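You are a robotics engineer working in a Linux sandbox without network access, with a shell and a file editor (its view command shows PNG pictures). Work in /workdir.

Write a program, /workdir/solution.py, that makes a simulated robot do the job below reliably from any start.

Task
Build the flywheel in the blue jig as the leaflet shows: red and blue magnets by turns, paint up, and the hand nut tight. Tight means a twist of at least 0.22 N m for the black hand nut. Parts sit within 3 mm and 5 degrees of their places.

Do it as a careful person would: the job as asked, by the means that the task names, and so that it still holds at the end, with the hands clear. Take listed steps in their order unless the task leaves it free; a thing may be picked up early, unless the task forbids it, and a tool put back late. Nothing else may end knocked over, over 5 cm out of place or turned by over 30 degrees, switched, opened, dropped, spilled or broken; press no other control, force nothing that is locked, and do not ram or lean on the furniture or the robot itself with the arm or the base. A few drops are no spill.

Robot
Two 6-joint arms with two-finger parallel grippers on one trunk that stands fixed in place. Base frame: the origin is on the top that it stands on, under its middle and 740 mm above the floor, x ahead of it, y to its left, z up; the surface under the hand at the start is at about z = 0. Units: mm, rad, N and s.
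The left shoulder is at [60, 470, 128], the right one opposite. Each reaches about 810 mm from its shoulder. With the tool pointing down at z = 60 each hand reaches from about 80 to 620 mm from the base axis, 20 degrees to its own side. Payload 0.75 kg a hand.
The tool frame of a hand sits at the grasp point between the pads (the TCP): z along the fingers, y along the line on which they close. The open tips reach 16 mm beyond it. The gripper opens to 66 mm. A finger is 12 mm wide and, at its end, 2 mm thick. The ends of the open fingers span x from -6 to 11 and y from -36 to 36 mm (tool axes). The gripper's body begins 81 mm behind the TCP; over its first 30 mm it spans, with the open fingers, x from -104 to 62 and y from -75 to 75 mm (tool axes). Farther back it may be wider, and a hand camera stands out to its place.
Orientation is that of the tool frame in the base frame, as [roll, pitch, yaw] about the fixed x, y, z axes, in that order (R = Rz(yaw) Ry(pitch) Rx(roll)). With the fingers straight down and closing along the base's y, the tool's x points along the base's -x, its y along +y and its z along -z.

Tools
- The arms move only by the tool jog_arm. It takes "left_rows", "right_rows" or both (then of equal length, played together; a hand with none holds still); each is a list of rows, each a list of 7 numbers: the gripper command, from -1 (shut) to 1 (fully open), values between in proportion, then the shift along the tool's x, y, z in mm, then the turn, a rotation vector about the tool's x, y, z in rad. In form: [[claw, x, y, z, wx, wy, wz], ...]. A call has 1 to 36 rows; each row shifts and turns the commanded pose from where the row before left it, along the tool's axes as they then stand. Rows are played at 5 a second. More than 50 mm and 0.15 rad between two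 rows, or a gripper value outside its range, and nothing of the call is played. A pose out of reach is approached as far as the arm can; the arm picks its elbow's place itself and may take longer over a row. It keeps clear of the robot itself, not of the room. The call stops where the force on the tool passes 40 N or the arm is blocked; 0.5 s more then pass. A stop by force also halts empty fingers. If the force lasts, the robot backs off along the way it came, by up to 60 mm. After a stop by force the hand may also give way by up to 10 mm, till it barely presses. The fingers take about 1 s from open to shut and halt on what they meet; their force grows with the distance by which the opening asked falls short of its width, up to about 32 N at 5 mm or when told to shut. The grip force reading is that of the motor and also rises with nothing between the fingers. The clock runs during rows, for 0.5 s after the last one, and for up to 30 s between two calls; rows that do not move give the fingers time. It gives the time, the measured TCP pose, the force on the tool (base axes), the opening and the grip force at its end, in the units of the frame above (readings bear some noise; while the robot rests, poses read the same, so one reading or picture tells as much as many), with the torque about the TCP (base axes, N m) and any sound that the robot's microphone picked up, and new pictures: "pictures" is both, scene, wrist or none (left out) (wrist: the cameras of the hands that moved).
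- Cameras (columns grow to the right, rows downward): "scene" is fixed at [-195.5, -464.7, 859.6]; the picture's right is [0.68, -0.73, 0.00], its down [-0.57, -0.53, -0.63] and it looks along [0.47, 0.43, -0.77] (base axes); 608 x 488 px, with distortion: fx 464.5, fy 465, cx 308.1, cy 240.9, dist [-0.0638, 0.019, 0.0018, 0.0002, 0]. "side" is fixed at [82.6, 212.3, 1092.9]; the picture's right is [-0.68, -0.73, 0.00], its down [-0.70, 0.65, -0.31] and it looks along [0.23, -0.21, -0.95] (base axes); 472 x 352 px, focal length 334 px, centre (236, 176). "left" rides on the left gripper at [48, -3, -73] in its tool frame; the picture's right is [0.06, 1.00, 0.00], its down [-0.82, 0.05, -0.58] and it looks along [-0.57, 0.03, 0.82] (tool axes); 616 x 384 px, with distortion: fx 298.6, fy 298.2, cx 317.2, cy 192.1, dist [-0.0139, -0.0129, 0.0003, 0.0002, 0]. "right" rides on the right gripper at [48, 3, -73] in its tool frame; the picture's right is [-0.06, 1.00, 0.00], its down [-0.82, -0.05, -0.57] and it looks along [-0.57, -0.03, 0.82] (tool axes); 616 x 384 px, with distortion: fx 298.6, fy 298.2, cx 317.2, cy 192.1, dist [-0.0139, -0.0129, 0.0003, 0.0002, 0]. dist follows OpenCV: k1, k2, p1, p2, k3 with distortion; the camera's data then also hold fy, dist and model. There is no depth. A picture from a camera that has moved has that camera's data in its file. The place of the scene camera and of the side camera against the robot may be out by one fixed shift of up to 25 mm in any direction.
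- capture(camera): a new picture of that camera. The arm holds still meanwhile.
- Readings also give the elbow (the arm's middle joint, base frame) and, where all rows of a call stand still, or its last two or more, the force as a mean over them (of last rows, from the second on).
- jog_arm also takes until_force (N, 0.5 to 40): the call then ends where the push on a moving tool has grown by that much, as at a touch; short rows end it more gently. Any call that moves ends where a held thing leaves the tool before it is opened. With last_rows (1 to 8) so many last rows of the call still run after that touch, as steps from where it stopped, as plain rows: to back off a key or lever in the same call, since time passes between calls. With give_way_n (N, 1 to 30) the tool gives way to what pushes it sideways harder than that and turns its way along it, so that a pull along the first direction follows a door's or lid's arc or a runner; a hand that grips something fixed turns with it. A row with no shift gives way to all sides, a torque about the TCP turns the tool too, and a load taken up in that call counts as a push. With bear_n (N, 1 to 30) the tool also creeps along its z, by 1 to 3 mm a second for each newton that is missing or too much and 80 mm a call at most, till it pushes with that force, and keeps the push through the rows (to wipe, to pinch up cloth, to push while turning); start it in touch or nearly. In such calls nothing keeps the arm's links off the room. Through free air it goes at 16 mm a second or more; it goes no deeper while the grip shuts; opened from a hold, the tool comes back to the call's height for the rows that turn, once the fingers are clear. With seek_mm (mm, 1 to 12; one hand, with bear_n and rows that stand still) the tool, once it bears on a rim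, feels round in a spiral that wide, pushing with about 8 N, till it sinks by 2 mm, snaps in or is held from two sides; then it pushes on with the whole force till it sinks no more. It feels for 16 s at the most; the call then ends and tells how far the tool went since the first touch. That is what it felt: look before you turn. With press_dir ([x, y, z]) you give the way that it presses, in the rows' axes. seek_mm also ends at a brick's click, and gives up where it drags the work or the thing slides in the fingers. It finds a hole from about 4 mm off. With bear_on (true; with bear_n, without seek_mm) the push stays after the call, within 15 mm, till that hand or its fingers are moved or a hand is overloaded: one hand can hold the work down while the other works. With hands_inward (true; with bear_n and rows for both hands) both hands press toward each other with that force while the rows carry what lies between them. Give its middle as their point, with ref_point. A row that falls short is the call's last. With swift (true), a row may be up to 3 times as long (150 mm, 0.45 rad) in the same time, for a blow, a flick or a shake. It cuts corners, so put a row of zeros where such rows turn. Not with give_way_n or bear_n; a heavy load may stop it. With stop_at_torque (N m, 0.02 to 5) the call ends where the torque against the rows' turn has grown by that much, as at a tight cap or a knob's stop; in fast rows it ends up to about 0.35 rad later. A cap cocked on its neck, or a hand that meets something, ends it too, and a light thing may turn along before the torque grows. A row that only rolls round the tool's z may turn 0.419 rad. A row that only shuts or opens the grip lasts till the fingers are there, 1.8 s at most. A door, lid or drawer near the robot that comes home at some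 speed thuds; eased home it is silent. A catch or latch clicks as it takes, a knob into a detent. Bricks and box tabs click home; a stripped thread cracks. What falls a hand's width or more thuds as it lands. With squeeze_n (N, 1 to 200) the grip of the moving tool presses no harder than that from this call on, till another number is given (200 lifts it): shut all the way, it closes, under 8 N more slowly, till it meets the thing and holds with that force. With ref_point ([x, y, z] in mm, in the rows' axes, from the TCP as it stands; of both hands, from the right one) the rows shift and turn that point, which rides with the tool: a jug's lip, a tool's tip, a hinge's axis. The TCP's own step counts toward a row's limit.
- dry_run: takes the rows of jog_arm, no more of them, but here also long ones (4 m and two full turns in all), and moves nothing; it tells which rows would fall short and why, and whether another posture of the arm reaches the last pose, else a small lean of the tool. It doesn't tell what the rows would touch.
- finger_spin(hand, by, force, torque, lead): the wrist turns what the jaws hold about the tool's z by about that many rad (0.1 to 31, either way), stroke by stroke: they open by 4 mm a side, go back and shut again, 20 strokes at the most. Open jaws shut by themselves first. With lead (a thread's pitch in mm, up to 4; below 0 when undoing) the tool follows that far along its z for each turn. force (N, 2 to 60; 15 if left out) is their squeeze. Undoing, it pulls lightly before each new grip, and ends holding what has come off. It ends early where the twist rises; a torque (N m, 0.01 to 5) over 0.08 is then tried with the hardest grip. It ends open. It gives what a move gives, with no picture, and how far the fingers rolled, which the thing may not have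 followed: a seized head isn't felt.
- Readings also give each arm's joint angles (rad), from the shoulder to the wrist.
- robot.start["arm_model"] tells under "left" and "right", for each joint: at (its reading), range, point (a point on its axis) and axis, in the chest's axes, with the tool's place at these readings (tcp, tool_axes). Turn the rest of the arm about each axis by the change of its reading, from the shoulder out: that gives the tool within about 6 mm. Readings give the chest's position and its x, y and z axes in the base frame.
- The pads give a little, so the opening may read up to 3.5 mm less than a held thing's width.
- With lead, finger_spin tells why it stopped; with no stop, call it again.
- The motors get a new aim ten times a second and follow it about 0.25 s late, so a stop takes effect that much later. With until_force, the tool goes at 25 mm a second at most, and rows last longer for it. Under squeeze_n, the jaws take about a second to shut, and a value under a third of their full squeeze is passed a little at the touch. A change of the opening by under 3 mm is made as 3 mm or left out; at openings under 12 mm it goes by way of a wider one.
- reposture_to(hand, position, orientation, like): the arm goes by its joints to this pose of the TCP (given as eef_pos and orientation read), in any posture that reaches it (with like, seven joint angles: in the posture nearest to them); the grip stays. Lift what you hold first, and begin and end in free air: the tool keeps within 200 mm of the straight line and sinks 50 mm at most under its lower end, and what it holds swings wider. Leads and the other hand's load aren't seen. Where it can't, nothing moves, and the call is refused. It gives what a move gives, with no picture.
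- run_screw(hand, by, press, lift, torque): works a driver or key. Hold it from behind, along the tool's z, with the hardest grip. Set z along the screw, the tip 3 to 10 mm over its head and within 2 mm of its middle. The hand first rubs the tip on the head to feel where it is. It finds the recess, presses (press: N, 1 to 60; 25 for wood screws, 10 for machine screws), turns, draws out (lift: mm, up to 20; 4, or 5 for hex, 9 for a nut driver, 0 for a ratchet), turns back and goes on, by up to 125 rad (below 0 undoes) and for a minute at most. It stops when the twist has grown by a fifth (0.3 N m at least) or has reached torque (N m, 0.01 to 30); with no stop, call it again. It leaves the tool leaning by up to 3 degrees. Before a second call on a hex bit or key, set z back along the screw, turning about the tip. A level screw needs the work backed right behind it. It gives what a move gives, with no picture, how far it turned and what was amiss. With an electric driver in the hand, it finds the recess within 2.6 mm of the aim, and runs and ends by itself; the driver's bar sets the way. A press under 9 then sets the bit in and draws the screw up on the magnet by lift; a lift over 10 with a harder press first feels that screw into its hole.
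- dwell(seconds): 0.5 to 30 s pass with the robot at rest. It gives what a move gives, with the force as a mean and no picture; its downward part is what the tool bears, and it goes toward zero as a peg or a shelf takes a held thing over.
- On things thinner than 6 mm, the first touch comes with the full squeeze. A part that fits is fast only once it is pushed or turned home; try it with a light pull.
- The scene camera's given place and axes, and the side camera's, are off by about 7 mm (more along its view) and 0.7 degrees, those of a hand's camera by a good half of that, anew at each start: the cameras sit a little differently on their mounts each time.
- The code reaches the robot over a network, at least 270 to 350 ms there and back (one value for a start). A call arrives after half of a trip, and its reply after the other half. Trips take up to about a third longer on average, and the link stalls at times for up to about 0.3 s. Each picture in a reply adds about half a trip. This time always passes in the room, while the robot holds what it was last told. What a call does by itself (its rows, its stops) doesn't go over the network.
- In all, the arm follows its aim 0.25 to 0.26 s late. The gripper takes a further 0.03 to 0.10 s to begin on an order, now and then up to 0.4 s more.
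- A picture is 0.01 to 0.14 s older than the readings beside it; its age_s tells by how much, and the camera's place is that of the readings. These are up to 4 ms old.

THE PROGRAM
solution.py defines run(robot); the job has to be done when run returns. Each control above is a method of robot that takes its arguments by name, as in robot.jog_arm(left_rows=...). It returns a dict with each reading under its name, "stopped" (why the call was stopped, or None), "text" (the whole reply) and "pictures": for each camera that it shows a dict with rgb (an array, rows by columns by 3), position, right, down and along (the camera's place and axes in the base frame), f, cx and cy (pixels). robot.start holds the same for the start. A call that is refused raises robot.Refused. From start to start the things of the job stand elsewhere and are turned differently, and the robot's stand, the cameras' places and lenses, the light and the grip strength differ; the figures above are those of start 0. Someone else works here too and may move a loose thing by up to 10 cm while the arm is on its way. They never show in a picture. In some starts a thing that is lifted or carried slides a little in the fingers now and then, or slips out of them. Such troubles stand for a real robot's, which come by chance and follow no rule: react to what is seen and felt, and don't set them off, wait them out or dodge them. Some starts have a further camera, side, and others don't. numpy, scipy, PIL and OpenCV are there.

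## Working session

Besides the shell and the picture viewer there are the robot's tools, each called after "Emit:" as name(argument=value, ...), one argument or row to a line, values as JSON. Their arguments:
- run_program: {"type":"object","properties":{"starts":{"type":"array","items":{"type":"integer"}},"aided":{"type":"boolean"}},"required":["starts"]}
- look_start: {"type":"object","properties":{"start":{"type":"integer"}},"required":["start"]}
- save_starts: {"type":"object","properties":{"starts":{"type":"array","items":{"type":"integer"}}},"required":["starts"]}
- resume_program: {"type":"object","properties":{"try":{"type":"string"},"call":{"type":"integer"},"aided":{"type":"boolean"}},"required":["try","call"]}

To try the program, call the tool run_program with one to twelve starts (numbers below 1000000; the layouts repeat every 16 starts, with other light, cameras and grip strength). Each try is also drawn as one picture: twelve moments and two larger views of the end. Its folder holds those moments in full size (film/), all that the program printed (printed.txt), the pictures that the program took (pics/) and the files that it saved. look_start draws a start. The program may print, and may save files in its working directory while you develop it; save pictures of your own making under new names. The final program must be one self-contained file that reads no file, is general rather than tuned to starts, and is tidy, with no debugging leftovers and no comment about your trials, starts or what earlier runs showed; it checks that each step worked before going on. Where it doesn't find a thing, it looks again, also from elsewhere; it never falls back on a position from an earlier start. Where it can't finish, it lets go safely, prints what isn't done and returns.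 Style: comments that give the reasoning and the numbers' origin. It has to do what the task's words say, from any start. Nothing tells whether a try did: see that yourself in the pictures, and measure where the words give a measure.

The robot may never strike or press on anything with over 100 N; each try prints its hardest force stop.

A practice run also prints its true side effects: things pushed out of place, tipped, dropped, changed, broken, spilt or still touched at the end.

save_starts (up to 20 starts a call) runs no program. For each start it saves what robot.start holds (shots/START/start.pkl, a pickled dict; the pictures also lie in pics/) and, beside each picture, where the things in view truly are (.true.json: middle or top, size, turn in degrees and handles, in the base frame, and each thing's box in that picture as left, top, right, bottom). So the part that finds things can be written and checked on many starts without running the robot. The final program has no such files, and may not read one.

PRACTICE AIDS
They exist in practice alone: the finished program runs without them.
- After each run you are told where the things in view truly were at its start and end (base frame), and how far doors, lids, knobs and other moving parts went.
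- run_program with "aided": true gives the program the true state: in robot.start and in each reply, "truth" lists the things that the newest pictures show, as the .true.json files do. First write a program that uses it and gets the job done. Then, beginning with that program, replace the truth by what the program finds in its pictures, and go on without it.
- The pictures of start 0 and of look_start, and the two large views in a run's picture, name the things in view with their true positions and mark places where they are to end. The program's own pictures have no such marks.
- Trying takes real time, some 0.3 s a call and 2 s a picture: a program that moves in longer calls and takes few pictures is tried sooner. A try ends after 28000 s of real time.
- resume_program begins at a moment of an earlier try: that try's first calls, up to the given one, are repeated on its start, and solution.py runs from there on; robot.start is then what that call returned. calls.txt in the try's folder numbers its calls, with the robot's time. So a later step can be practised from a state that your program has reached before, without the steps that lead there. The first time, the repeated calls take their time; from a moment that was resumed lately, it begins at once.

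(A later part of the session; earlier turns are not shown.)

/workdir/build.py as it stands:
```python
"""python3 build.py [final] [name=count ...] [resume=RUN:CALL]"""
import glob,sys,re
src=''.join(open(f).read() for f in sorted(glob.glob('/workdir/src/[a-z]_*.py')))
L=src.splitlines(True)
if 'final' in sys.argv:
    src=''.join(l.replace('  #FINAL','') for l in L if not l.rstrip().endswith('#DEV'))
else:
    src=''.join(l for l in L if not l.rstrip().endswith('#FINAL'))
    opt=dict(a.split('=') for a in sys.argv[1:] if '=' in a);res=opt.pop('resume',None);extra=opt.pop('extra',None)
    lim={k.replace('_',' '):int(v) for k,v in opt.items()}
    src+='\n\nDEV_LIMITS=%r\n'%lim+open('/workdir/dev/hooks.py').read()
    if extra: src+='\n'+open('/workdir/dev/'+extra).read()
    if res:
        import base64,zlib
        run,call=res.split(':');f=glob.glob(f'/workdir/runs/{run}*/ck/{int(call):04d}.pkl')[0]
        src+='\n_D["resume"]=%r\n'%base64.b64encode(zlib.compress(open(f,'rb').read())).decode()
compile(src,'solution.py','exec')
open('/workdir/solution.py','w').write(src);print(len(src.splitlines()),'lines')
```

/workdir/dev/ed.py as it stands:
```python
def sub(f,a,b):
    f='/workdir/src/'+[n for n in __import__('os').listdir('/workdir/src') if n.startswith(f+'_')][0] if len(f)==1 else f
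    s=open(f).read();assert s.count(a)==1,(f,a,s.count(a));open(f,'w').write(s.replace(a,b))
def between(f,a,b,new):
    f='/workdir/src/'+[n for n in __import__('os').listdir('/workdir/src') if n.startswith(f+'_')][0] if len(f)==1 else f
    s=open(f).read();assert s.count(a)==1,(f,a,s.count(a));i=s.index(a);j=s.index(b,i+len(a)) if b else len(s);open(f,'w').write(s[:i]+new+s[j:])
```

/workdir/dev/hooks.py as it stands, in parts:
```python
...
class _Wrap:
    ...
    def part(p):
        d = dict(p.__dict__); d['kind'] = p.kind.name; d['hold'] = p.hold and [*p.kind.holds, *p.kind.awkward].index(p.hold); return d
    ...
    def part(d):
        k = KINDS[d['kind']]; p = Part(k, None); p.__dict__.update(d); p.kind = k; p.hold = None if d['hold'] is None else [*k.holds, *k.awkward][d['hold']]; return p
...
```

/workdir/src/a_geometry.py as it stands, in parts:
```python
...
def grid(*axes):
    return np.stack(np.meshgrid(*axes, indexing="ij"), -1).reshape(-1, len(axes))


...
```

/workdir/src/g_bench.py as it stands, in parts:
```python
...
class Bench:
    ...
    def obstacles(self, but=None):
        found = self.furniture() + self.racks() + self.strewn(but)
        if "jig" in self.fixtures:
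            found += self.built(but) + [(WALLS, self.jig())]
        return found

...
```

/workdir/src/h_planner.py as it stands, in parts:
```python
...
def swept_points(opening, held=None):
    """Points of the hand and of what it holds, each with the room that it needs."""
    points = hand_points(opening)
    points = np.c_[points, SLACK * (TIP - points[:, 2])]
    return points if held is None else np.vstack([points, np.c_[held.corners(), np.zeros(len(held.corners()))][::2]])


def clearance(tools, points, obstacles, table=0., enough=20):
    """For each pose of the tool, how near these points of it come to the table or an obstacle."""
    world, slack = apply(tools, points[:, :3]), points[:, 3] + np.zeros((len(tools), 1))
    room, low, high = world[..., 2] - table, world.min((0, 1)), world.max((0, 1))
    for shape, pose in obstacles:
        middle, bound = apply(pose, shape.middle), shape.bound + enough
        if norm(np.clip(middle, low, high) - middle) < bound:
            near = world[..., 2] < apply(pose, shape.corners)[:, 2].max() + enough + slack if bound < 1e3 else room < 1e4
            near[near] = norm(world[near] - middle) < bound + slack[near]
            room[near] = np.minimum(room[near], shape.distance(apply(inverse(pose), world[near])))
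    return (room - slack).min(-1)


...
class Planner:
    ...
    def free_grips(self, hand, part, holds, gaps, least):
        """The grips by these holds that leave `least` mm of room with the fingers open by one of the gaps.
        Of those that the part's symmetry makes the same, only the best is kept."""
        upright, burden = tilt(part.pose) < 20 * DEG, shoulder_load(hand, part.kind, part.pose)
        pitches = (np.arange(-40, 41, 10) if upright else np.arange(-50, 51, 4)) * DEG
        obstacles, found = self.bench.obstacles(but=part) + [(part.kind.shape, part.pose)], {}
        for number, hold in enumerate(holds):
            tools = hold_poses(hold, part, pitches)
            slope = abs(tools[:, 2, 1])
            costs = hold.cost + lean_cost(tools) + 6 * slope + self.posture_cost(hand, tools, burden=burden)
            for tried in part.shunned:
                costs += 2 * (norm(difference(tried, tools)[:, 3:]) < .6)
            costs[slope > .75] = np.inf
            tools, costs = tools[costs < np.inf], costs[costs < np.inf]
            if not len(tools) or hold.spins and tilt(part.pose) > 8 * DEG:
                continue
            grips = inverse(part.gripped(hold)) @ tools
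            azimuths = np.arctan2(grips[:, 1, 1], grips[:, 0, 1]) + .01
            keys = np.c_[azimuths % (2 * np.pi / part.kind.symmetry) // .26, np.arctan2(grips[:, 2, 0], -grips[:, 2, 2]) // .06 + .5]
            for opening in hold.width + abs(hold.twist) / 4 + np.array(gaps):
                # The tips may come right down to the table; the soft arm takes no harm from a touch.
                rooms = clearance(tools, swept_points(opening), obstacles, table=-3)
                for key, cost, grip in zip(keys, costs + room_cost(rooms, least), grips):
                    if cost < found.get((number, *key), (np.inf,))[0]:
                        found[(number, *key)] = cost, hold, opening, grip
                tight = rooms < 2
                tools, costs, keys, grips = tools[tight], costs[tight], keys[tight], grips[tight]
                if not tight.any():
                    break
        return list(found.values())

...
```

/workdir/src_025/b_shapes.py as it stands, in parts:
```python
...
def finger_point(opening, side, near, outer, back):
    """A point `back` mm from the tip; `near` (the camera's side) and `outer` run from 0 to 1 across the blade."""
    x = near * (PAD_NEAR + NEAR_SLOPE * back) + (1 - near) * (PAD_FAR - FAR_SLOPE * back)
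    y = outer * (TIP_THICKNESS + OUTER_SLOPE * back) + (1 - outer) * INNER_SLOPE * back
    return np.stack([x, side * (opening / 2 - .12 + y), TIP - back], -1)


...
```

```bash
cd /workdir && cat src/b_shapes.py; cat dev/rescue.py dev/rescue2.py
```

```text
# ------------------------------------------------------------------ shapes
# All sizes were measured by fitting these models to close-ups from several sides.
# A part's origin is the middle of its underside, as it sits in the flywheel.

ANY_RADIUS = (0, 0, -1e4, 1e4)


def tube(r0, r1, z0, z1, x=0., y=0., cuts=()):
    """A solid is up to six planes (normal, offset) and a ring (middle, inner and outer radius)."""
    return [(0, 0, -1, -z0), (0, 0, 1, z1), *cuts], (x, y, r0 or -1e4, r1)


def block(x0, x1, y0, y1, z0, z1, place=np.eye(4)):
    normals = np.vstack([-np.eye(3), np.eye(3)]) @ place[:3, :3].T
    return np.c_[normals, np.array([-x0, -y0, -z0, x1, y1, z1]) + normals @ place[:3, 3]], ANY_RADIUS


def arc(r, z, x=0., y=0., span=(0, 2 * np.pi), step=3.):
    """Edges are rows of a point and the edge's direction there."""
    n = max(3, round(r * (span[1] - span[0]) / step))
    a = span[0] + (span[1] - span[0]) * (np.arange(n) + .5) / n
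    return np.c_[x + r * np.cos(a), y + r * np.sin(a), np.full(n, z), -np.sin(a), np.cos(a), np.zeros(n)]


def line(a, b, step=3.):
    a, b = np.array(a, float), np.array(b, float)
    n = max(2, round(norm(b - a) / step))
    return np.c_[a + np.outer((np.arange(n) + .5) / n, b - a), np.tile(unit(b - a), (n, 1))]


def rectangle(x0, x1, y0, y1, z, step=4.):
    corners = [(x0, y0, z), (x1, y0, z), (x1, y1, z), (x0, y1, z)]
    return np.vstack([line(corners[i - 1], corners[i], step) for i in range(4)])


def carried(M, edges):
    return np.c_[apply(M, edges[:, :3]), edges[:, 3:] @ M[:3, :3].T]


def repeated(edges, n, first=0.):
    return np.vstack([carried(rot(2, first + 2 * np.pi * k / n), edges) for k in range(n)])


class Shape:
    """Solids (for hiding and for collisions), sharp edges, and spots of known colour on the surface. The
    outlines of barrels (r, z0, z1) depend on the eye; so do those of brims (r, z), where a barrel tapers off."""
    screws, hollows = np.zeros((0, 3)), None  # points of bright screws, and the holes that the solids leave out

    def __init__(self, solids, edges=(), barrels=(), spots=None, brims=()):
        self.planes = np.tile([0, 0, 1, 1e4], (len(solids), 6, 1))
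        for planes, (given, _) in zip(self.planes, solids):
            planes[:len(given)] = np.array(given) / norm(np.array(given)[:, :3])[:, None]
        self.rings = np.array([ring for _, ring in solids], float)
        self.edges = np.vstack([np.zeros((0, 6)), *edges])
        self.barrels, self.brims = barrels, brims
        self.spots = {colour: np.array(points, float)[:, :3] for colour, points in (spots or {}).items()}
        points = self.edges[:, :3] if len(self.edges) else np.zeros((1, 3))
        self.corners, self.middle = points, (points.min(0) + points.max(0)) / 2
        self.radius = norm(points - self.middle).max() if len(self.edges) else np.inf

    @cached_property
    def bound(self):
        """The radius of a ball about the middle that holds all of it."""
        return max(self.radius, norm(self.corners - self.middle).max())

    @cached_property
    def core(self):
        """Points all through its inside."""
        points = grid(*(np.arange(low + .7, high, self.radius / 9) for low, high in zip(self.corners.min(0), self.corners.max(0))))
        return points[self.distance(points) < -.5]

    @cached_property
    def filled(self):
        """The same without its bores."""
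        shape = copy(self)
        shape.rings = np.c_[self.rings[:, :2], np.full(len(self.rings), -1e4), self.rings[:, 3]]
        return shape

    def marked(self, edges):
        """The same with these edges alone."""
        shape = copy(self)
        shape.edges, shape.barrels, shape.spots = edges, (), {}
        return shape

    def outline(self, eye):
        edges = [self.edges]
        for r, z0, z1 in self.barrels:
            half = np.arccos(min(r / (norm(eye[:2]) + 1e-9), 1))
            if half > .3:
                side = line((r, 0, z0), (r, 0, z1), max(1.2, r / 12))
                edges += [carried(rot(2, np.arctan2(eye[1], eye[0]) + a), side) for a in (-half, half)]
        if norm(eye[:2]) < .7 * eye[2]:
            edges += [arc(r, z, step=1) for r, z in self.brims]
        return np.vstack(edges)

    def distance(self, points):
        """Lower bound on the distance to the shape; negative inside it."""
        flat = points.reshape(-1, 3)
        best = np.full(len(flat), np.inf)
        for planes, (x, y, r0, r1) in zip(self.planes, self.rings):
            d = (planes[:, :3] @ flat.T - planes[:, 3:]).max(0)
            r = np.hypot(flat[:, 0] - x, flat[:, 1] - y)
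            best = np.minimum(best, np.maximum(d, np.maximum(r - r1, r0 - r)))
        return best.reshape(points.shape[:-1])

    def hides(self, points, eye, skin=.12):
        """Whether the shape, less a skin so that it spares its own edges, lies between point and eye."""
        rays = eye - points
        room = self.planes[..., 3:] - skin - self.planes[..., :3] @ points.T
        rate = self.planes[..., :3] @ rays.T + 1e-9
        t = room / rate
        enter = np.maximum(np.where(rate < 0, t, 0).max(1), 0)
        leave = np.minimum(np.where(rate > 0, t, 1).min(1), 1)
        start = points[:, :2] - self.rings[:, None, :2]
        a, b, c = (rays[:, :2] ** 2).sum(-1) + 1e-9, (start * rays[:, :2]).sum(-1), (start ** 2).sum(-1)
        first, last, least = (np.sqrt(abs(a * t * t + 2 * b * t + c))
                              for t in (enter, leave, np.clip(-b / a, enter, leave)))
        return ((enter < leave) & (least < self.rings[:, 3:] - skin)
                & (np.maximum(first, last) > self.rings[:, 2:3] + skin)).any(0)


def rivet_holes(r, z):
    return repeated(arc(r, z, 27, step=1.8), 6, 30 * DEG)


PLATE_TOP, DISC_TOP, SHAFT_TOP, STUD_TOP = 14., 30., 57., 86.5
JIG = Shape(
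    [block(-80, 80, -80, 80, 0, PLATE_TOP), tube(0, 59.1, 0, DISC_TOP), tube(0, 12.8, 0, DISC_TOP + 3),
     tube(0, 8.5, 0, SHAFT_TOP - 2), tube(0, 4, 0, STUD_TOP - 1), tube(0, 3, 0, STUD_TOP),
     block(-11.2, 0, -2, 2, 0, DISC_TOP + 21)],
    [rectangle(-79.9, 79.9, -79.9, 79.9, PLATE_TOP, 6), arc(59.1, DISC_TOP, step=4), rivet_holes(3.8, DISC_TOP),
     arc(3, STUD_TOP, step=1.5)],
    [(4, SHAFT_TOP + 3, STUD_TOP - 2)],
    spots={"blue": np.vstack([rectangle(-72, 72, -72, 72, PLATE_TOP, 24), repeated(arc(78, PLATE_TOP, span=(.6, 1), step=10), 4)])})
JIG.corners = np.vstack([JIG.corners, grid([-80, 80], [-80, 80], [0]), (0, 0, STUD_TOP)])
JIG.screws = np.vstack([grid([-71, 71], [-71, 71], [PLATE_TOP + 1]), grid([0], [0], np.arange(SHAFT_TOP - 2, STUD_TOP + 2, 4))])

PIN_HOLES = repeated(arc(2.45, 4, 39.2, step=1), 2)
CUP = Shape(
    [tube(52.2, 55.5, 0, 32), tube(53.6, 55, 0, 34), tube(13.4, 55.5, 0, 4)],
    [arc(55.3, 33.3, step=5), arc(53.4, 34, step=7), arc(55.3, .5, step=9), arc(13.4, 4), rivet_holes(3.4, 4), PIN_HOLES],
    [(55.5, 3, 31)], {"brass": np.vstack([arc(20, 4, step=12), arc(46, 4, step=20), arc(55.5, 17, step=20)])})

KEYWAY = np.vstack([line((-8.8, y, 24), (-11.7, y, 24), .7) for y in (-2.4, 2.4)] + [line((-11.7, -2.2, 24), (-11.7, 2.2, 24), .7)])
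HUB = Shape(
    [tube(8.83, 36, 0, 5), tube(8.83, 15.45, 0, 24)],
    [arc(36.2, 5, step=4), arc(36.2, 0, step=5), rivet_holes(3.3, 5), arc(15.45, 24),
     arc(8.83, 24, span=(-2.85, 2.85), step=2), KEYWAY],
    [(15.45, 8, 23)], {"grey": np.vstack([arc(33, 5, step=14), arc(13.5, 24, step=10)])})

RIVET = Shape(
    [tube(0, 5.5, 17.5, 21.3), tube(0, 4.9, 17.5, 22), tube(0, 3, 4, 18), tube(0, 1.7, 0, 18)],
    [arc(4.9, 22, step=1.1), arc(5.5, 17.5, step=1.5), arc(1.7, 0, step=2)],
    [(5.5, 17.7, 21), (3, 4, 17.5)], brims=[(3, 4)])

JIG.hollows = CUP.hollows = HUB.hollows = Shape([tube(0, 5.5, -9, 40, x, y) for x, y in apply(rot(2, np.arange(30, 360, 60) * DEG), (27, 0, 0))[:, :2]])

# The cage's ribs have a roof each, whose ridge is level with the rim. One solid makes two opposite ribs.
RIB = np.vstack([line((45.5, 0, 26), (51.4, 0, 26), 2)] + [line((51.4, s, 21.5), (51.4, y, z), step)
                                                          for s in (-2.4, 2.4) for y, z, step in ((s, 3, 4), (0, 26, 2))])
RIB_FACES = np.array([(0, s, rise, top) for s in (-1, 1) for rise, top in ((0, 2.4), (.53, 13.8))])
CAGE = Shape(
    [tube(42.6, 44.6, 0, 25), tube(43, 44, 0, 26), tube(42.6, 51.4, 0, 1.2)]
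    + [tube(43, 51.4, 0, 26, cuts=RIB_FACES @ rot(2, (22.5 + 45 * k) * DEG)) for k in range(4)],
    [arc(51.4, 1.2, step=5), arc(44.1, 26, step=4), arc(42.9, 26, step=4), arc(42.6, 0, step=5), repeated(RIB, 8, 22.5 * DEG)],
    spots={"green": np.vstack([arc(42.6, 13, step=16), arc(43.6, 26, step=16), repeated(arc(44.6, 13, span=(-.2, .2)), 8),
                               repeated(line((47, 0, 26), (50, 0, 26)), 8, 22.5 * DEG)])})

# A magnet is an arc of the ring that the eight make; its origin is the arc's middle and x points outward.
POCKET_RADIUS, MAGNET_ANGLE = 48.4, 18.55 * DEG


def magnet_shape(colour):
    a, x = MAGNET_ANGLE, -POCKET_RADIUS
    inner, outer = POCKET_RADIUS - 3, POCKET_RADIUS + 3
    edges = [arc(r, z, x, span=(-a, a), step=2.5) for r in (inner, outer) for z in (0, 11, 24)]
    spots = {colour: [arc(POCKET_RADIUS, 24, x, span=(-.9 * a, .9 * a), step=4)], "black": []}
    for name, z in ((colour, 20), (colour, 15), ("black", 7), ("black", 3)):
        spots[name] += [arc(r, z, x, span=(-.9 * a, .9 * a), step=6) for r in (inner, outer)]
    spots["black"].append(arc(POCKET_RADIUS, 0, x, span=(-.9 * a, .9 * a), step=4))
    for end in (-a, a):
        face = [line((inner, 0, z), (outer, 0, z), 2) for z in (0, 11, 24)]
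        face += [line((r, 0, 0), (r, 0, 24), 2.5) for r in (inner, outer)]
        edges.append(carried(shift(x) @ rot(2, end), np.vstack(face)))
    ends = [(-np.sin(a), s * np.cos(a), 0, POCKET_RADIUS * np.sin(a)) for s in (-1, 1)]
    return Shape([tube(inner, outer, 0, 24, x, cuts=ends)], edges, spots={c: np.vstack(p) for c, p in spots.items()})


LINER = Shape(
    [tube(40, 42, 0, 15), tube(40.4, 47.5, 14.5, 16)],
    [arc(47.5, 15.6, step=4), arc(40.4, 16, step=4), arc(40, 0, step=5), arc(41.6, 0, step=5)], [(42, 3, 13)])

BAR_END = np.arcsin(12 / 50.5)
BAR = Shape(
    [tube(4.4, 50.5, 0, 12, cuts=[(0, -1, 0, 12), (0, 1, 0, 12)])],
    [arc(4.4, z, step=1.5) for z in (0, 12)]
    + [repeated(np.vstack([line((-49, 12, z), (49, 12, z), 4), arc(50.5, z, span=(-BAR_END, BAR_END), step=2)]), 2)
       for z in (0, 12)],
    spots={"orange": np.vstack([rectangle(-45, 45, -8, 8, z, 12) for z in (0, 12)] + [rectangle(-49, 49, -12, 12, 6, 12)])})

# The nut's knob is a disc with six lobes, the first along x, over a brass boss.
NUT_RADIUS = 18.3
NUT = Shape(
    [tube(4.3, 15, 8, 22), tube(4.3, 9.4, 0, 9)]
    + [block(10, NUT_RADIUS - .3, -4, 4, 8, 22, rot(2, 60 * k * DEG)) for k in range(6)],
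    [arc(4.3, 22, step=2), arc(9.4, .5, step=2), arc(4.3, .5, step=2)]
    + [repeated(arc(NUT_RADIUS, z, span=(-13 * DEG, 13 * DEG), step=1.8), 6) for z in (8, 22)]
    + [repeated(arc(6.55, z, 21.55, span=(130 * DEG, 230 * DEG), step=2), 6, 30 * DEG) for z in (8, 22)],
    spots={"black": np.vstack([arc(8, 22, step=8), arc(13, 22, step=8), arc(13, 8, step=8),
                               repeated(line((NUT_RADIUS, 0, 11), (NUT_RADIUS, 0, 19), 4), 6)]),
           "brass": arc(6.8, 0, step=4)})


def rack_shape(half_x, half_y, openings):
    """A tray with a flange at each end that is screwed down in its corners. Its hollows are 2.5 mm too wide, for errors."""
    ends, top = half_x + 17.7, RACK_TOP
    shape = Shape([block(-half_x, half_x, -half_y, half_y, 0, top), block(-ends, ends, -half_y, half_y, 0, FLANGE_TOP)],
                  [rectangle(-half_x, half_x, -half_y, half_y, top, 6), rectangle(-ends, ends, -half_y, half_y, FLANGE_TOP, 8),
                   *openings])
    shape.screws = np.c_[grid([9.5 - ends, ends - 9.5], [9 - half_y, half_y - 9]), np.full(4, FLANGE_TOP + 1)]
    boxes = [np.c_[edges[:, :2].min(0) - 2.5, edges[:, :2].max(0) + 2.5] for edges in openings]
    shape.hollows = Shape([block(*box.ravel(), 0, top) for box in boxes])
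    return shape


RACK_TOP, FLANGE_TOP = 14., 5.
SLOTS, SOCKETS = grid([-63, -21, 21, 63], [-28, 28]), grid([-40, 0, 40], [-18, 18])
MAGNET_RACK = rack_shape(75, 52, [rectangle(x - 4.5, x + 4.5, y - 17.1, y + 17.1, RACK_TOP, 5) for x, y in SLOTS])
RIVET_RACK = rack_shape(52.1, 30, [arc(3.2, RACK_TOP, x, y, step=1.8) for x, y in SOCKETS])


def leaflet_shape(lean, half=210., height=310.):
    """The board on its wedge; the origin is the middle of its foot, x points away from the reader.
    Its marks are the frame, the panels' lines and the dark blue jigs in the last two panels."""
    board = rot(1, lean)

    def strokes(*corners):
        return carried(board, np.vstack([line((0, *a), (0, *b), 7) for a, b in zip(corners, corners[1:])]))

    edges = [strokes((half, 190), (half, 4), (-half, 4), (-half, 190)), strokes((-4.5, 41), (-66.5, 18), (-95, 64)),
             strokes((-116, 14), (-185, 14), (-185, 83.5), (-116, 83.5), (-116, 14))]
    edges += [strokes((y, 12), (y, 188)) for y in (-101, 0, 101)] + [strokes((-202, z), (202, z)) for z in (100, 188)]
    blue = np.vstack([grid([0], [-122, -179], [21, 34, 63, 77]), [(0, -19, 42), (0, -62, 27), (0, -76, 46), (0, -86, 62)]])
    wedge = [(0, 0, -1, 0), (0, 0, 1, height * np.cos(lean)), (1, 0, 0, 190), (0, 1, 0, half), (0, -1, 0, half),
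             (-np.cos(lean), 0, np.sin(lean), 0)]
    shape = Shape([(wedge, ANY_RADIUS)], edges, spots={"blue": apply(board, blue)})
    shape.corners = np.vstack([apply(board, grid([0], [-half, half], [0, height])), grid([190], [-half, half], [0])])
    return shape


LEAFLET_LEAN = 30 * DEG
LEAFLET = leaflet_shape(LEAFLET_LEAN)

# Fingers, in the tool frame: where the pads end, and how the faces slope back from there.
TIP, PAD_NEAR, PAD_FAR, TIP_THICKNESS = 14.6, 9.1, -.9, 1.63
NEAR_SLOPE, FAR_SLOPE, OUTER_SLOPE, INNER_SLOPE = .197, .36, .457, .1
PAD_MIDDLE = (PAD_NEAR + PAD_FAR) / 2
FULL_OPENING = 66.


def finger_point(opening, side, near, outer, back):
    """A point `back` mm from the tip; `near` (the camera's side) and `outer` run from 0 to 1 across the blade."""
    x = near * (PAD_NEAR + NEAR_SLOPE * back) + (1 - near) * (PAD_FAR - FAR_SLOPE * back)
    y = outer * (TIP_THICKNESS + OUTER_SLOPE * back) + (1 - outer) * INNER_SLOPE * back
    return np.stack([x, side * (opening / 2 - .12 + y), TIP - back], -1)


def finger_shape(opening):
    solids, edges, y = [], [], opening / 2 - .12
    for s in (-1, 1):
        solids.append(([(0, 0, 1, TIP), (0, 0, -1, 66), (1, 0, NEAR_SLOPE, PAD_NEAR + NEAR_SLOPE * TIP),
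                        (-1, 0, FAR_SLOPE, FAR_SLOPE * TIP - PAD_FAR), (0, -s, -INNER_SLOPE, -y - INNER_SLOPE * TIP),
                        (0, s, OUTER_SLOPE, y + TIP_THICKNESS + OUTER_SLOPE * TIP)], ANY_RADIUS))
        solids.append(block(-40, 27.5, *sorted((s * (y + 5), s * (y + 60))), -66, -36))  # the finger's root
        edges += [line(finger_point(opening, s, 0, 0, 0), finger_point(opening, s, 1, 0, 0), 1),
                  line(finger_point(opening, s, 0, 0, 0), finger_point(opening, s, 0, 0, 45), 2),
                  line(finger_point(opening, s, 1, 1, 0), finger_point(opening, s, 1, 1, 35), 2)]
    return Shape(solids, edges)


def finger_hulls(opening):
    """Corners of convex bodies round what the camera sees of the fingers: a blade and a root each."""
    for side in (-1, 1):
        yield finger_point(opening, side, *grid([0, 1], [0, 1], [0, 66]).T)
        yield np.vstack([grid([-30, 27.5], side * (opening / 2 + np.array([8, 60])), [-55, -36]),
                         [finger_point(opening, side, near, 1, 28) for near in (0, 1)]])


def hand_points(opening):
    """Points all over the hand, for collisions. The body is a cross of the fingers' rail and
    the cameras' brackets, which spans what the robot's description says."""
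    backs = [0, 2.5, 5, 8, 12, 16, 21, 27, 34, 42, 52, 66]
    blades = finger_point(opening, *grid([-1, 1], [0, .33, .67, 1], [0, 1], backs).T)
    roots = grid([-40, -18, 5, 27.5], np.outer([-1, 1], opening / 2 + np.array([6, 24, 42])).ravel(), [-36, -58])
    rail, brackets = grid([-24, 0, 24], range(-75, 76, 25), [-81, -115]), grid([-104, -78, -50, 45, 62], [-30, 0, 30], [-81, -115])
    housings = np.vstack([grid([-135, -80], [-25, 25], [-112, -150]), grid([35, 66], [-22, 22], [-62])])
    wrist = grid([-45, 0, 45], [-45, 0, 45], [-160, -200, -240])
    return np.vstack([blades, roots, rail, brackets, housings, wrist])
from ck import *
from dataclasses import replace
def case(run,n,name='rivet'):
    cks=sorted(int(os.path.basename(f)[:4]) for f in glob.glob(f'/workdir/runs/{run}/ck/*.pkl'))
    job=job_at(run,n,ck=min(c for c in cks if c>=n))
    part=[p for p in job.bench.loose if p.kind.name==name and abs(p.likeness-.2)<1e-6][0]
    return job,part
CASES=[('025_start195',130,'rivet'),('025_start195',198,'rivet'),('025_start196',295,'rivet'),('025_start196',314,'rivet'),('025_start196',513,'rivet'),('024_start144',107,'rivet'),('024_start149',136,'rivet'),('024_start157',122,'rivet'),('024_start152',214,'red magnet'),('024_start152',289,'blue magnet')]
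if __name__=='__main__':
  for run,n,name in CASES:
    job,part=case(run,n,name);b=job.bench;m=apply(inverse(b.jig()),part.middle())
    print(run,n,name,'r %.1f z %.1f tilt %.0f'%(norm(m[:2]),m[2],tilt(part.pose)/DEG),'cage' if b.has('cage') else '')
    obstacles=b.obstacles(but=part)+[(part.kind.shape,part.pose)];res=[]
    H=[Hold((0,0,19.5),11,4.5,ALL_ROUND),Hold((0,0,19.5),11,2.5,ALL_ROUND),Hold((0,0,11),22,4,endwise=True),Hold((0,0,11),22,2,endwise=True),Hold((0,0,11),6,3,ALL_ROUND),Hold((0,0,11),6,1.5,ALL_ROUND)] if name=='rivet' else part.kind.holds[:3]
    for i,h0 in enumerate(H):
      best=[]
      for lean,twist,aside in grid([0,-12,12,-24,24],[0,-20,20],[0,-3,3]):
        h=replace(h0,lean=lean,twist=twist)
        tools=hold_poses(h,part,np.arange(-50,51,10)*DEG)@shift(aside)
        ok=np.min([job.planner.posture_cost(hand,tools) for hand in SIDE],0)<6
        if not ok.any(): continue
        tools=tools[ok];rooms=clearance(tools,swept_points(h.width+abs(twist)/4+4),obstacles,table=-3)
        best.append((round(rooms.max(),1),int(lean),int(twist),int(aside),int(180-tilt(tools[rooms.argmax()])/DEG)))
      if best: print('   hold',i,'plain',[float(x[0]) for x in best if x[1:4]==(0,0,0)],[tuple(map(float,x)) for x in sorted(best,reverse=True)[:3]])
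from rescue import *
for run,n,name in CASES:
    job,part=case(run,n,name);b=job.bench;step=[s for s in STEPS if s.name==name][0];t=time.process_time()
    part.tries=1;p=job.choose(part,b.free_seats(step),list(SIDE))
    print(run,n,name,p and (p.hand,round(p.cost,1),p.hold.width,p.hold.lean,p.hold.twist,p.hold.aside,p.opening,pose_text(p.spot)),'%.1f s'%(time.process_time()-t))
```

```bash
cd /workdir && cat src/e_arms.py; grep -v overlap runs/027_start195/out.txt | sed -n 1,60p | cut -c1-220
```

```text
# -------------------------------------------------------------------- arms

class Trouble(Exception):
    """Something didn't work out, and may be tried again."""
    def __init__(self, text):  #DEV
        super().__init__(text)  #DEV
        log("trouble:", text)  #DEV


class Defeat(Exception):
    """There is nothing left to try."""


def read_pose(reply, hand):
    pose = shift(*reply[hand + "_eef_pos"])
    pose[:3, :3] = Rotation.from_euler("xyz", reply[hand + "_orientation"]).as_matrix()
    return pose


class Arm:
    """One arm's readings and commands.

    Each joint is a spring with friction. It sags under the weight on it, and it trails its command by a
    play against the way that it moves, so the commands lead by both. Rows are steps from a commanded pose
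    that the robot doesn't tell; a Kalman filter keeps track of it by where the moves end."""

    # Measured on this type of arm, with and without a load; in rad, or in rad per N m.
    PLAY, PLAY_RATE, DROOP, GIVE, SCATTER = 1e-3 * np.array([
        [2.4, 2.5, 0, 2.5, 4.5, 2.6],  # half the play ...
        [0, 1.4, 1.6, 0, 0, 0],  # ... and how it grows with the torque
        [0, 2.4, 1.8, 0, 0, 0],  # sag under the arm's own weight, which the robot mostly makes up for
        [17, 4.3, 4, 25, 18, 80],  # sag under a load
        [.8, 1.5, 2.5, .8, 1.8, 1.2]])  # what is left unexplained after a slow move
    SMALLEST = 5e-4  # a joint that is this near its goal (rad) is better left alone
    # A row's limits are 50 mm and 0.15 rad, or 0.419 rad where it only rolls.
    ROW_SHIFT, ROW_TURN, ROW_ROLL = 48, .145, .4

    def __init__(self, hand, reply):
        self.hand, self.asked, self.load = hand, FULL_OPENING, []
        self.read(reply)
        self.start_anew()

    def read(self, reply):
        self.q = solve_joints(self.hand, read_pose(reply, self.hand))
        self.opening, self.twist = reply[self.hand + "_grip_width"], reply[self.hand + "_moment"][2]

    def yielding(self, q):
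        """Each joint's sag and half its play."""
        own, load = weight_torques(self.hand, q), weight_torques(self.hand, q, self.load)
        return self.DROOP * own + self.GIVE * load, self.PLAY + self.PLAY_RATE * abs(own + load)

    def start_anew(self):
        """At the start and after a stop, all that is known is that each joint rests within its play."""
        sag, play = self.yielding(self.q)
        J = jacobian(self.hand, self.q) * (play + 2e-3)
        self.sent, self.doubt = forward(self.hand, self.q - sag), J @ J.T

    def timed(self, path, pace):
        """The path's joints row by row, at up to `pace` mm a row. The arm slows for corners, which it
        would else cut, and comes to rest gently so that it doesn't run on."""
        poses = forward(self.hand, path)
        steps = difference(poses[:-1], poses[1:])
        # Turns of the tool and of the arm's heavy joints count as lengths, too.
        lengths = np.max([norm(steps[:, :3]), 340 * norm(steps[:, 3:]), 250 * abs(np.diff(path, axis=0))[:, :3].max(1)], 0)
        way, moving = np.r_[0, np.cumsum(lengths)], norm(steps[:, :3]) > .05
        directions = unit(steps[moving, :3])
        corners = way[:-1][moving][1:][(directions[1:] * directions[:-1]).sum(1) < .7]
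        along = np.linspace(0, way[-1] + 1e-6, 200)
        squares = [25 + 30 * along, 4 + 10 * along[::-1], *(64 + 30 * abs(along - corner) for corner in corners)]
        times = np.cumsum(along[1] / np.minimum(np.sqrt(np.min(squares, 0)), pace))
        at = np.interp(np.linspace(times[0], times[-1], int(times[-1]) + 2), times, along)
        return np.array([np.interp(at, way, joint) for joint in path.T]).T

    def steps(self, path, pace):
        """The rows' shifts and turns that take the joints' readings along the path. The first row only takes
        up the play. A joint that needn't move is held in the middle of its play, where it exerts no force."""
        targets = self.timed(np.vstack([self.q, path]), pace)
        away = abs(targets - self.q) > self.SMALLEST
        targets = np.where(away.any(0), targets, self.q)
        self.before, self.way = self.q, np.sign(targets - self.q)[away.argmax(0), range(6)]
        poses = [self.sent]
        for before, target, sag, play in zip([self.q, *targets], targets, *self.yielding(targets)):
            self.way = np.clip(self.way + (target - before) / self.SMALLEST, -1, 1)
            command = target - sag + self.way * play
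            command[2] = max(command[2], ELBOW_OFFSET + .05)
            step = difference(poses[-1], forward(self.hand, command))
            pieces = int(max(norm(step[:3]) / self.ROW_SHIFT, norm(step[3:]) / self.ROW_TURN)) + 1
            poses += [nudged(poses[-1], step * (k + 1) / pieces) for k in range(pieces)]
        poses = np.array(poses)
        self.goal = targets[-1]  #DEV
        # A turn that the command is out by becomes a shift over the way, and the model errs anew in a new posture.
        lever, J = np.eye(6), jacobian(self.hand, targets[-1]) * self.SCATTER
        lever[:3, 3:] = np.cross(poses[-1, :3, 3] - poses[0, :3, 3], np.eye(3))
        self.doubt = lever @ self.doubt @ lever.T + J @ J.T * min(.1 + 2 * abs(targets - self.q).max(), 1)
        self.sent = poses[-1]
        return difference(np.eye(4), inverse(poses[:-1]) @ poses[1:])

    def learn(self, pace):
        """Takes in where a move ended that touched nothing. Only a joint at the end of its play tells
        anything, and after a fast move it may have run on."""
        moved = self.q - self.before
        way = np.where(self.way == 0, np.sign(moved) * (abs(moved) > 2 * self.SMALLEST), self.way)
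        sag, play = self.yielding(self.q)
        scatter = self.SCATTER * (1 + pace / 40) + .03 * (1 - abs(way))
        H = np.linalg.inv(jacobian(self.hand, self.q))
        gain = self.doubt @ H.T @ np.linalg.inv(H @ self.doubt @ H.T + np.diag(scatter ** 2))
        self.sent = nudged(self.sent, gain @ (self.q - sag + way * play - solve_joints(self.hand, self.sent)))
        self.doubt = self.doubt - gain @ H @ self.doubt


class View:
    """A hand camera's picture with the readings that go with it."""

    def __init__(self, calibration, arm, data):
        self.calibration, self.hand, self.q, self.opening = calibration, arm.hand, arm.q, arm.opening
        self.data, self.picture = data, Picture(data)
        self.mount = calibration.mount(self.hand)
        for corners in finger_hulls(self.opening):
            self.picture.cover(apply(inverse(self.mount), corners))
        self.update()

    def update(self):
        """Places the camera by the calibration as it now stands."""
        self.tool = self.calibration.tool(self.hand, self.q)
        self.picture.pose = self.tool @ self.calibration.mount(self.hand)
        return self

    def sighting(self, members, screens=()):
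        return Sighting(self.picture, self.picture.pose, members, screens)

    def in_hand(self, shape, screens):
        screens = [(finger_shape(self.opening), np.eye(4))] + [(s, inverse(self.tool) @ pose) for s, pose in screens]
        return Sighting(self.picture, self.mount, shape, screens, held=True)

    def share(self, shape, pose):
        """How much of the shape's edges would lie in the free part of the picture."""
        return self.picture.sees(apply(pose, shape.edges[:, :3])).mean()

    def doubt(self, point, name=None):
        """How far off the calibration may put a thing seen at this point."""
        return self.calibration.doubt(self.hand, self.q, apply(inverse(self.picture.pose), point), name)


class Rig:
    """The robot, moved in true poses."""

    def __init__(self, robot):
        self.robot, start = robot, robot.start
        self.arms = {hand: Arm(hand, start) for hand in SIDE}
        self.calibration = Calibration({hand: inverse(read_pose(start, hand)) @ Picture(start["pictures"][hand]).pose
                                        for hand in SIDE})
        self.view = None

    def place_camera(self, hand, data):
        """Finds where the camera sits from the open fingers in its picture; it is most off along its view."""
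        mount = self.calibration.nominal[hand]
        sighting = Sighting(Picture(data), mount, finger_shape(self.arms[hand].opening), held=True)
        found = sighting.search([shift(*mount[:3, 2] * k) for k in range(-24, 25, 2)], 14, keep=3)
        fit = max((sighting.refine(pose, spread(6, 6, .5, .5), np.eye(4), COARSE[2:]) for _, pose in found),
                  key=lambda f: f.support)
        if fit.support > .8:
            self.calibration.add_fingers(hand, sighting, fit)
            self.calibration.solve(3)
        return fit.support > .8

    def tool(self, hand):
        return self.calibration.tool(hand, self.arms[hand].q)

    def take_in(self, hand, reply):
        for arm in self.arms.values():
            arm.read(reply)
        if hand in (reply.get("pictures") or {}):
            if self.view:
                self.view.picture.forget()
            self.view = View(self.calibration, self.arms[hand], reply["pictures"][hand])

    def send(self, hand, steps, look=False, **stops):
        """Plays these steps with the grip as last asked for. Returns whether one of the given stops ended them."""
        arm = self.arms[hand]
        rows = np.c_[np.full(len(steps), np.clip(2 * arm.asked / FULL_OPENING - 1, -1, 1)), steps].tolist()
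        for first in range(0, len(rows), 36):
            shown = {"pictures": "wrist"} if look and first + 36 >= len(rows) else {}
            try:
                reply = self.robot.jog_arm(**{hand + "_rows": rows[first:first + 36]}, **shown, **stops)
            except self.robot.Refused as refusal:
                arm.start_anew()
                raise Trouble(f"a move was refused: {refusal}") from None
            self.take_in(hand, reply)
            if reply["stopped"]:
                arm.start_anew()
                if stops and "torque" in reply["stopped"]:
                    return True
                raise Trouble(f"the arm stopped: {reply['stopped']}")
            # A wrist that is wound up by a twist is also reported as short of its aim.
            if "out of reach" in reply["text"] and norm(steps[:, :3]).sum() > 3:
                arm.start_anew()
                raise Trouble("the arm fell short")
        return False

    def follow(self, hand, path, pace, opening=None, look=False, touching=False):
        """Moves along a path of joint readings. `touching`: the hand or its load may meet something."""
        arm = self.arms[hand]
        arm.asked = arm.asked if opening is None else opening
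        # The arm follows 0.25 s late and a picture is up to 0.14 s old, so give both a row to come to rest.
        rows = np.vstack([arm.steps(path, pace), np.zeros((int(look), 6))])
        self.send(hand, rows, look)
        log("    move", len(rows), "miss", pose_text(difference(forward(hand, arm.goal), forward(hand, arm.q))), "dq", ((arm.q - arm.goal) * 1e3).round(1), "way", arm.way.round(1), "w", arm.opening, level=2)  #DEV
        if not touching:
            arm.learn(pace)

    def straight(self, hand, poses, pace, **options):
        """Moves the tool in straight lines through these poses."""
        poses = [self.tool(hand), *np.reshape(poses, (-1, 4, 4))]
        tools = [nudged(a, difference(a, b) * k / 6) for a, b in zip(poses, poses[1:]) for k in range(1, 7)]
        path = self.calibration.joints(hand, np.array(tools))
        if joint_margin(path[-1]) < -.05 or abs(np.diff(path, axis=0)).max() > 1:
            raise Trouble("a pose is out of reach")
        self.follow(hand, path, pace, **options)

    def roll(self, hand, angle, lead=0., pace=1., look=False, **stops):
        """Turns the last joint alone, at that share of its full pace, and follows a thread of that lead (mm a turn)."""
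        arm, count = self.arms[hand], int(abs(angle) / (pace * Arm.ROW_ROLL)) + 1
        step = np.array([0, 0, lead / (2 * np.pi), 0, 0, 1]) * angle
        arm.sent = arm.sent @ shift(z=step[2]) @ rot(2, angle)
        return self.send(hand, np.vstack([np.tile(step / count, (count, 1)), np.zeros(6)]), look, **stops)

    def grip(self, hand, opening, look=False):
        """Moves the fingers alone and returns the opening that they come to."""
        self.arms[hand].asked = opening
        self.send(hand, np.zeros((1, 6)), look)
        return self.arms[hand].opening

    def look(self, hand):
        self.grip(hand, self.arms[hand].asked, look=True)
        return self.view
127 0 PART rivet 1.33 (252.7 37.5 35.9 t80.1 h137.0) ('right', 14.4)
128 476 ~       truth flywheel cup [220.0, 10.0, 47.0] yaw -90.0 tilt 0
128 476 ~       truth flywheel hub [220.0, 10.0, 46.0] yaw -90.0 tilt 0
128 476 ~       truth steel rivet [189.0, -101.0, 11.0] yaw 153.0 tilt 0
128 476 ~       truth steel rivet [221.0, 37.0, 33.0] yaw 163.0 tilt 0
128 476 ~       truth steel rivet [571.0, -220.0, 11.0] yaw -42.0 tilt 0
128 476 ~       truth steel rivet [320.0, -384.0, 11.0] yaw 49.0 tilt 0
128 476 ~       truth steel rivet [220.0, -17.0, 33.0] yaw -104.0 tilt 0
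128 476 ~       truth steel rivet [251.0, 44.0, 38.0] yaw 3.0 tilt 80
128 476 ~       truth magnet cage [440.0, 392.0, 13.0] yaw -21.0 tilt 0
128 476 ~       truth red magnet [142.0, -85.0, 12.0] yaw 125.0 tilt 0
128 476 ~       truth blue magnet [123.0, -183.0, 4.0] yaw 119.0 tilt 90
128 476 ~       truth red magnet [209.0, -152.0, 17.0] yaw 0.0 tilt 0
128 476 ~       truth blue magnet [209.0, -208.0, 17.0] yaw 0.0 tilt 0
128 476 ~       truth red magnet [251.0, -152.0, 17.0] yaw 0.0 tilt 0
128 476 ~       truth blue magnet [251.0, -208.0, 17.0] yaw 0.0 tilt 0
128 476 ~       truth red magnet [310.0, -115.0, 12.0] yaw 128.0 tilt 0
128 476 ~     move 24 miss [-1.7 1.1 0.4|0.0 0.1 0.1] dq [ 2.6  2.2 -5.5  2.5  3.6  0.2] way [ 1.  1.  1.  1. -1. -1.] w 66.0
128 476    fit rivet 0.19 = 0.44 0.43, 1.00 (237.7 48.8 30.2 t1.0 h0.0) [-7.3 3.9 3.3|92.9 -36.8 -108.7]
128 476    fit rivet 0.14 = 0.41 0.34, 1.00 (240.7 48.5 34.4 t1.8 h-0.1) [-3.8 3.9 7.5|89.6 -36.8 -109.8]
128 476    fit rivet 0.58 = 0.72 0.80, 1.00 (236.0 45.9 32.3 t79.9 h69.0) [-4.9 11.1 -3.6|0.1 -0.1 -68.0]
128 476    fit rivet 0.34 = 0.62 0.55, 1.00 (253.9 38.3 37.2 t81.1 h142.2) [0.5 0.1 1.1|-0.7 -0.9 5.2]
128 476    fit rivet 0.27 = 0.56 0.48, 1.00 (250.5 38.5 30.6 t61.9 h136.7) [-1.3 0.3 -2.0|12.4 13.2 -0.4]
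128 476    fit rivet 0.24 = 0.56 0.44, 1.00 (249.8 39.8 35.2 t61.5 h141.5) [-2.6 1.0 2.7|12.2 14.0 4.5]
128 476    fit rivet 0.21 = 0.50 0.43, 1.00 (240.5 48.5 52.0 t179.8 h50.7) [-4.2 3.7 3.2|-111.6 18.7 -79.4]
128 476    fit rivet 0.18 = 0.44 0.41, 1.00 (239.5 48.6 56.1 t179.3 h-57.1) [-5.2 3.8 7.3|-46.2 -89.9 22.2]
128 476    fit rivet 0.37 = 0.67 0.56, 1.00 (252.0 35.7 35.4 t79.9 h132.5) [-0.1 -1.2 -0.5|0.1 0.1 -4.5]
128 476    fit rivet 0.80 = 0.87 0.92, 1.00 (240.6 44.4 31.5 t71.9 h82.7) [0.5 8.9 -2.9|4.9 21.1 -68.1]
128 476    fit rivet 0.41 = 0.70 0.58, 1.00 (252.0 35.7 34.9 t79.2 h122.2) [-0.0 -1.2 -0.9|7.4 -6.3 -6.7]
129 482 ~       truth blue magnet [363.0, -105.0, 12.0] yaw -26.0 tilt 0
129 482 ~       truth magnet liner [365.0, 244.0, 8.0] yaw -113.0 tilt 0
129 482 ~     move 20 miss [-1.1 -0.4 0.9|0.1 0.0 0.1] dq [ 1.2 -4.3  3.8  2.7 -2.  -2.5] way [ 1.  1.  1. -1. -1.  1.] w 66.0
129 482    fit rivet 0.53 = 0.64 0.82, 1.00 (248.1 34.2 35.4 t82.1 h122.6) [-4.0 -2.7 -0.9|5.5 -8.5 -6.0]
129 482    fit rivet 0.47 = 0.68 0.68, 1.00 (251.4 35.9 34.9 t79.9 h133.9) [-0.8 -1.1 -1.0|0.1 0.1 -3.1]
129 482    fit rivet 0.45 = 0.63 0.71, 1.00 (250.8 34.7 36.9 t80.7 h141.9) [-2.5 -3.5 0.9|-0.4 -0.5 4.9]
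129 482    fit rivet 0.53 = 0.67 0.79, 1.00 (249.4 38.0 30.9 t62.1 h137.4) [-2.5 -0.3 -1.8|12.2 13.1 0.5]
129 482    marks [0.12 0.31 0.28 0.11]
129 482    plan cost 17.3 lean 22 opening 23.0 goal (57.8 -97.5 2.3 t80.0 h-170.0)
129 482    rising first
130 489 ~     move 4 miss [0.7 -1.3 -2.6|-0.5 -0.0 -0.3] dq [-0.3  3.4  1.9 -6.5  3.3  7.1] way [ 0. -1. -1.  1.  1. -1.] w 66.0
131 495 ~     move 23 miss [1.6 -0.2 1.9|0.2 -0.3 -0.3] dq [-1.7 -4.5  1.2 -2.9 -2.7  2.8] way [-1.  1.  1.  1. -1. -1.] w 22.8
131 495    fit rivet 0.56 = 0.74 0.75, 1.00 (252.0 36.9 34.0 t79.9 h134.3) [0.6 0.9 -1.0|0.0 -0.0 0.4]
132 497 ~     move 4 miss [0.3 0.9 1.1|0.1 -0.1 -0.0] dq [ 0.3  1.  -5.5 -0.6  1.6  2. ] way [ 1.  1.  1.  1. -1. -1.] w 22.8
132 497    at [-0.37 -0.93 -1.08]
133 498 ~     move 2 miss [0.1 1.0 0.3|0.3 -0.1 0.0] dq [ 0.4 -0.5  0.3  1.3 -5.2 -2.1] way [ 0. -1.  1.  1. -1. -1.] w 22.8
133 498    at [ 0.04 -1.18 -0.28]
134 499 ~       truth steel rivet [220.0, 37.0, 33.0] yaw 162.0 tilt 0
134 499 ~       truth steel rivet [253.0, 43.0, 38.0] yaw 18.0 tilt 80
134 499    grip 12.7 of 11.0
135 501 ~       truth flywheel cup [220.0, 10.0, 57.0] yaw -99.0 tilt 2
135 501 ~       truth flywheel hub [220.0, 9.0, 55.0] yaw -95.0 tilt 2
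135 501 ~       truth steel rivet [223.0, 37.0, 43.0] yaw 169.0 tilt 1
135 501 ~       truth steel rivet [216.0, -17.0, 43.0] yaw -123.0 tilt 6
135 501 ~       truth steel rivet [260.0, 35.0, 47.0] yaw 7.0 tilt 78
135 501 ~     move 6 miss [9.3 -6.3 -15.6|-0.5 -1.3 3.2] dq [-13.7  19.7  11.1 -19.1  -7.4 -74. ] way [ 0. -1. -1. -1.  1.  1.] w 8.1
135 501 ~     searched 0.52 8 vs 0.59 8 [0.8 1.2 -0.0|-0.1 6.0 -0.6]
135 501    feel 0.59 1.00 [0.7 -0.0 0.4|0.1 0.1 1.4] *
135 501    deliver None
136 504 ~       truth flywheel cup [219.0, 8.0, 54.0] yaw -101.0 tilt 5
136 504 ~       truth flywheel hub [220.0, 10.0, 56.0] yaw -95.0 tilt 2
```

```bash
cd /workdir/dev && export OMP_NUM_THREADS=1 && python3 - <<'E'
from ed import *
sub('h','''def clearance(tools, points,''','''def closing_points(width, opening):
    """Points of the room that the pads sweep as they close on something that wide."""
    points = finger_point(*grid(np.linspace(width, opening, 5), [-1, 1], [0, .5, 1], [0], [0, 3, 7, 12, 18]).T)
    return np.c_[points, np.zeros(len(points))]


def clearance(tools, points,''')
sub('h','''        """The grips by these holds that leave `least` mm of room with the fingers open by one of the gaps.
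        Of those that the part's symmetry makes the same, only the best is kept."""''','''        """The grips by these holds that leave `least` mm of room with the fingers open by one of the gaps, and have
        nothing else between the pads. Of those that the part's symmetry makes the same, only the best is kept."""''')
sub('h','''        obstacles, found = self.bench.obstacles(but=part) + [(part.kind.shape, part.pose)], {}
''','''        others, found = self.bench.obstacles(but=part), {}
''')
sub('h','''                rooms = clearance(tools, swept_points(opening), obstacles, table=-3)
                for key''','''                rooms = np.minimum(clearance(tools, swept_points(opening), others + [(part.kind.shape, part.pose)], table=-3),
                                   clearance(tools, closing_points(hold.width, opening), others, table=-9, enough=5))
                for key''')
E
sed -i "s/pose_text(p.spot))/None if p.spot is None else pose_text(p.spot))/" rescue2.py; cd .. && python3 build.py time=2400 troubles=30 && cd dev && python3 rescue2.py 2>&1 | tail -20
```

```text
2924 lines
025_start195 130 rivet ('left', np.float64(15.4), 22, np.int64(-12), np.int64(0), np.int64(0), np.float64(25.5), '(11.3 68.5 2.3 t80.0 h25.0)') 11.6 s
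025_start195 198 rivet None 28.8 s
025_start196 295 rivet ('left', np.float64(11.5), 22, np.int64(12), np.int64(0), np.int64(3), np.float64(29.0), '(137.5 -7.7 2.3 t80.0 h60.0)') 14.6 s
025_start196 314 rivet ('left', np.float64(11.9), 22, np.int64(12), np.int64(0), np.int64(-3), np.float64(25.5), '(137.5 -7.7 2.3 t80.0 h30.0)') 10.8 s
025_start196 513 rivet ('left', np.float64(14.2), 22, np.int64(-12), np.int64(-20), np.int64(-3), np.float64(30.5), '(137.5 -7.7 2.3 t80.0 h105.0)') 11.8 s
024_start144 107 rivet None 21.1 s
024_start149 136 rivet ('left', np.float64(19.4), 6, np.int64(0), np.int64(-20), np.int64(3), np.float64(18.0), '(75.4 36.1 2.3 t80.0 h105.0)') 8.5 s
024_start157 122 rivet ('right', np.float64(14.5), 11, np.int64(0), np.int64(-20), np.int64(3), np.float64(23.0), '(170.5 -80.9 0.0 t0.0 h-60.0)') 2.0 s
024_start152 214 red magnet ('right', np.float64(15.8), 32.7, np.int64(0), np.int64(0), np.int64(3), np.float64(39.7), '(126.9 -57.9 0.0 t0.0 h0.0)') 2.9 s
024_start152 289 blue magnet ('right', np.float64(3.7), 6.2, 0.0, 0.0, 0.0, np.float64(11.2), None) 0.0 s
```

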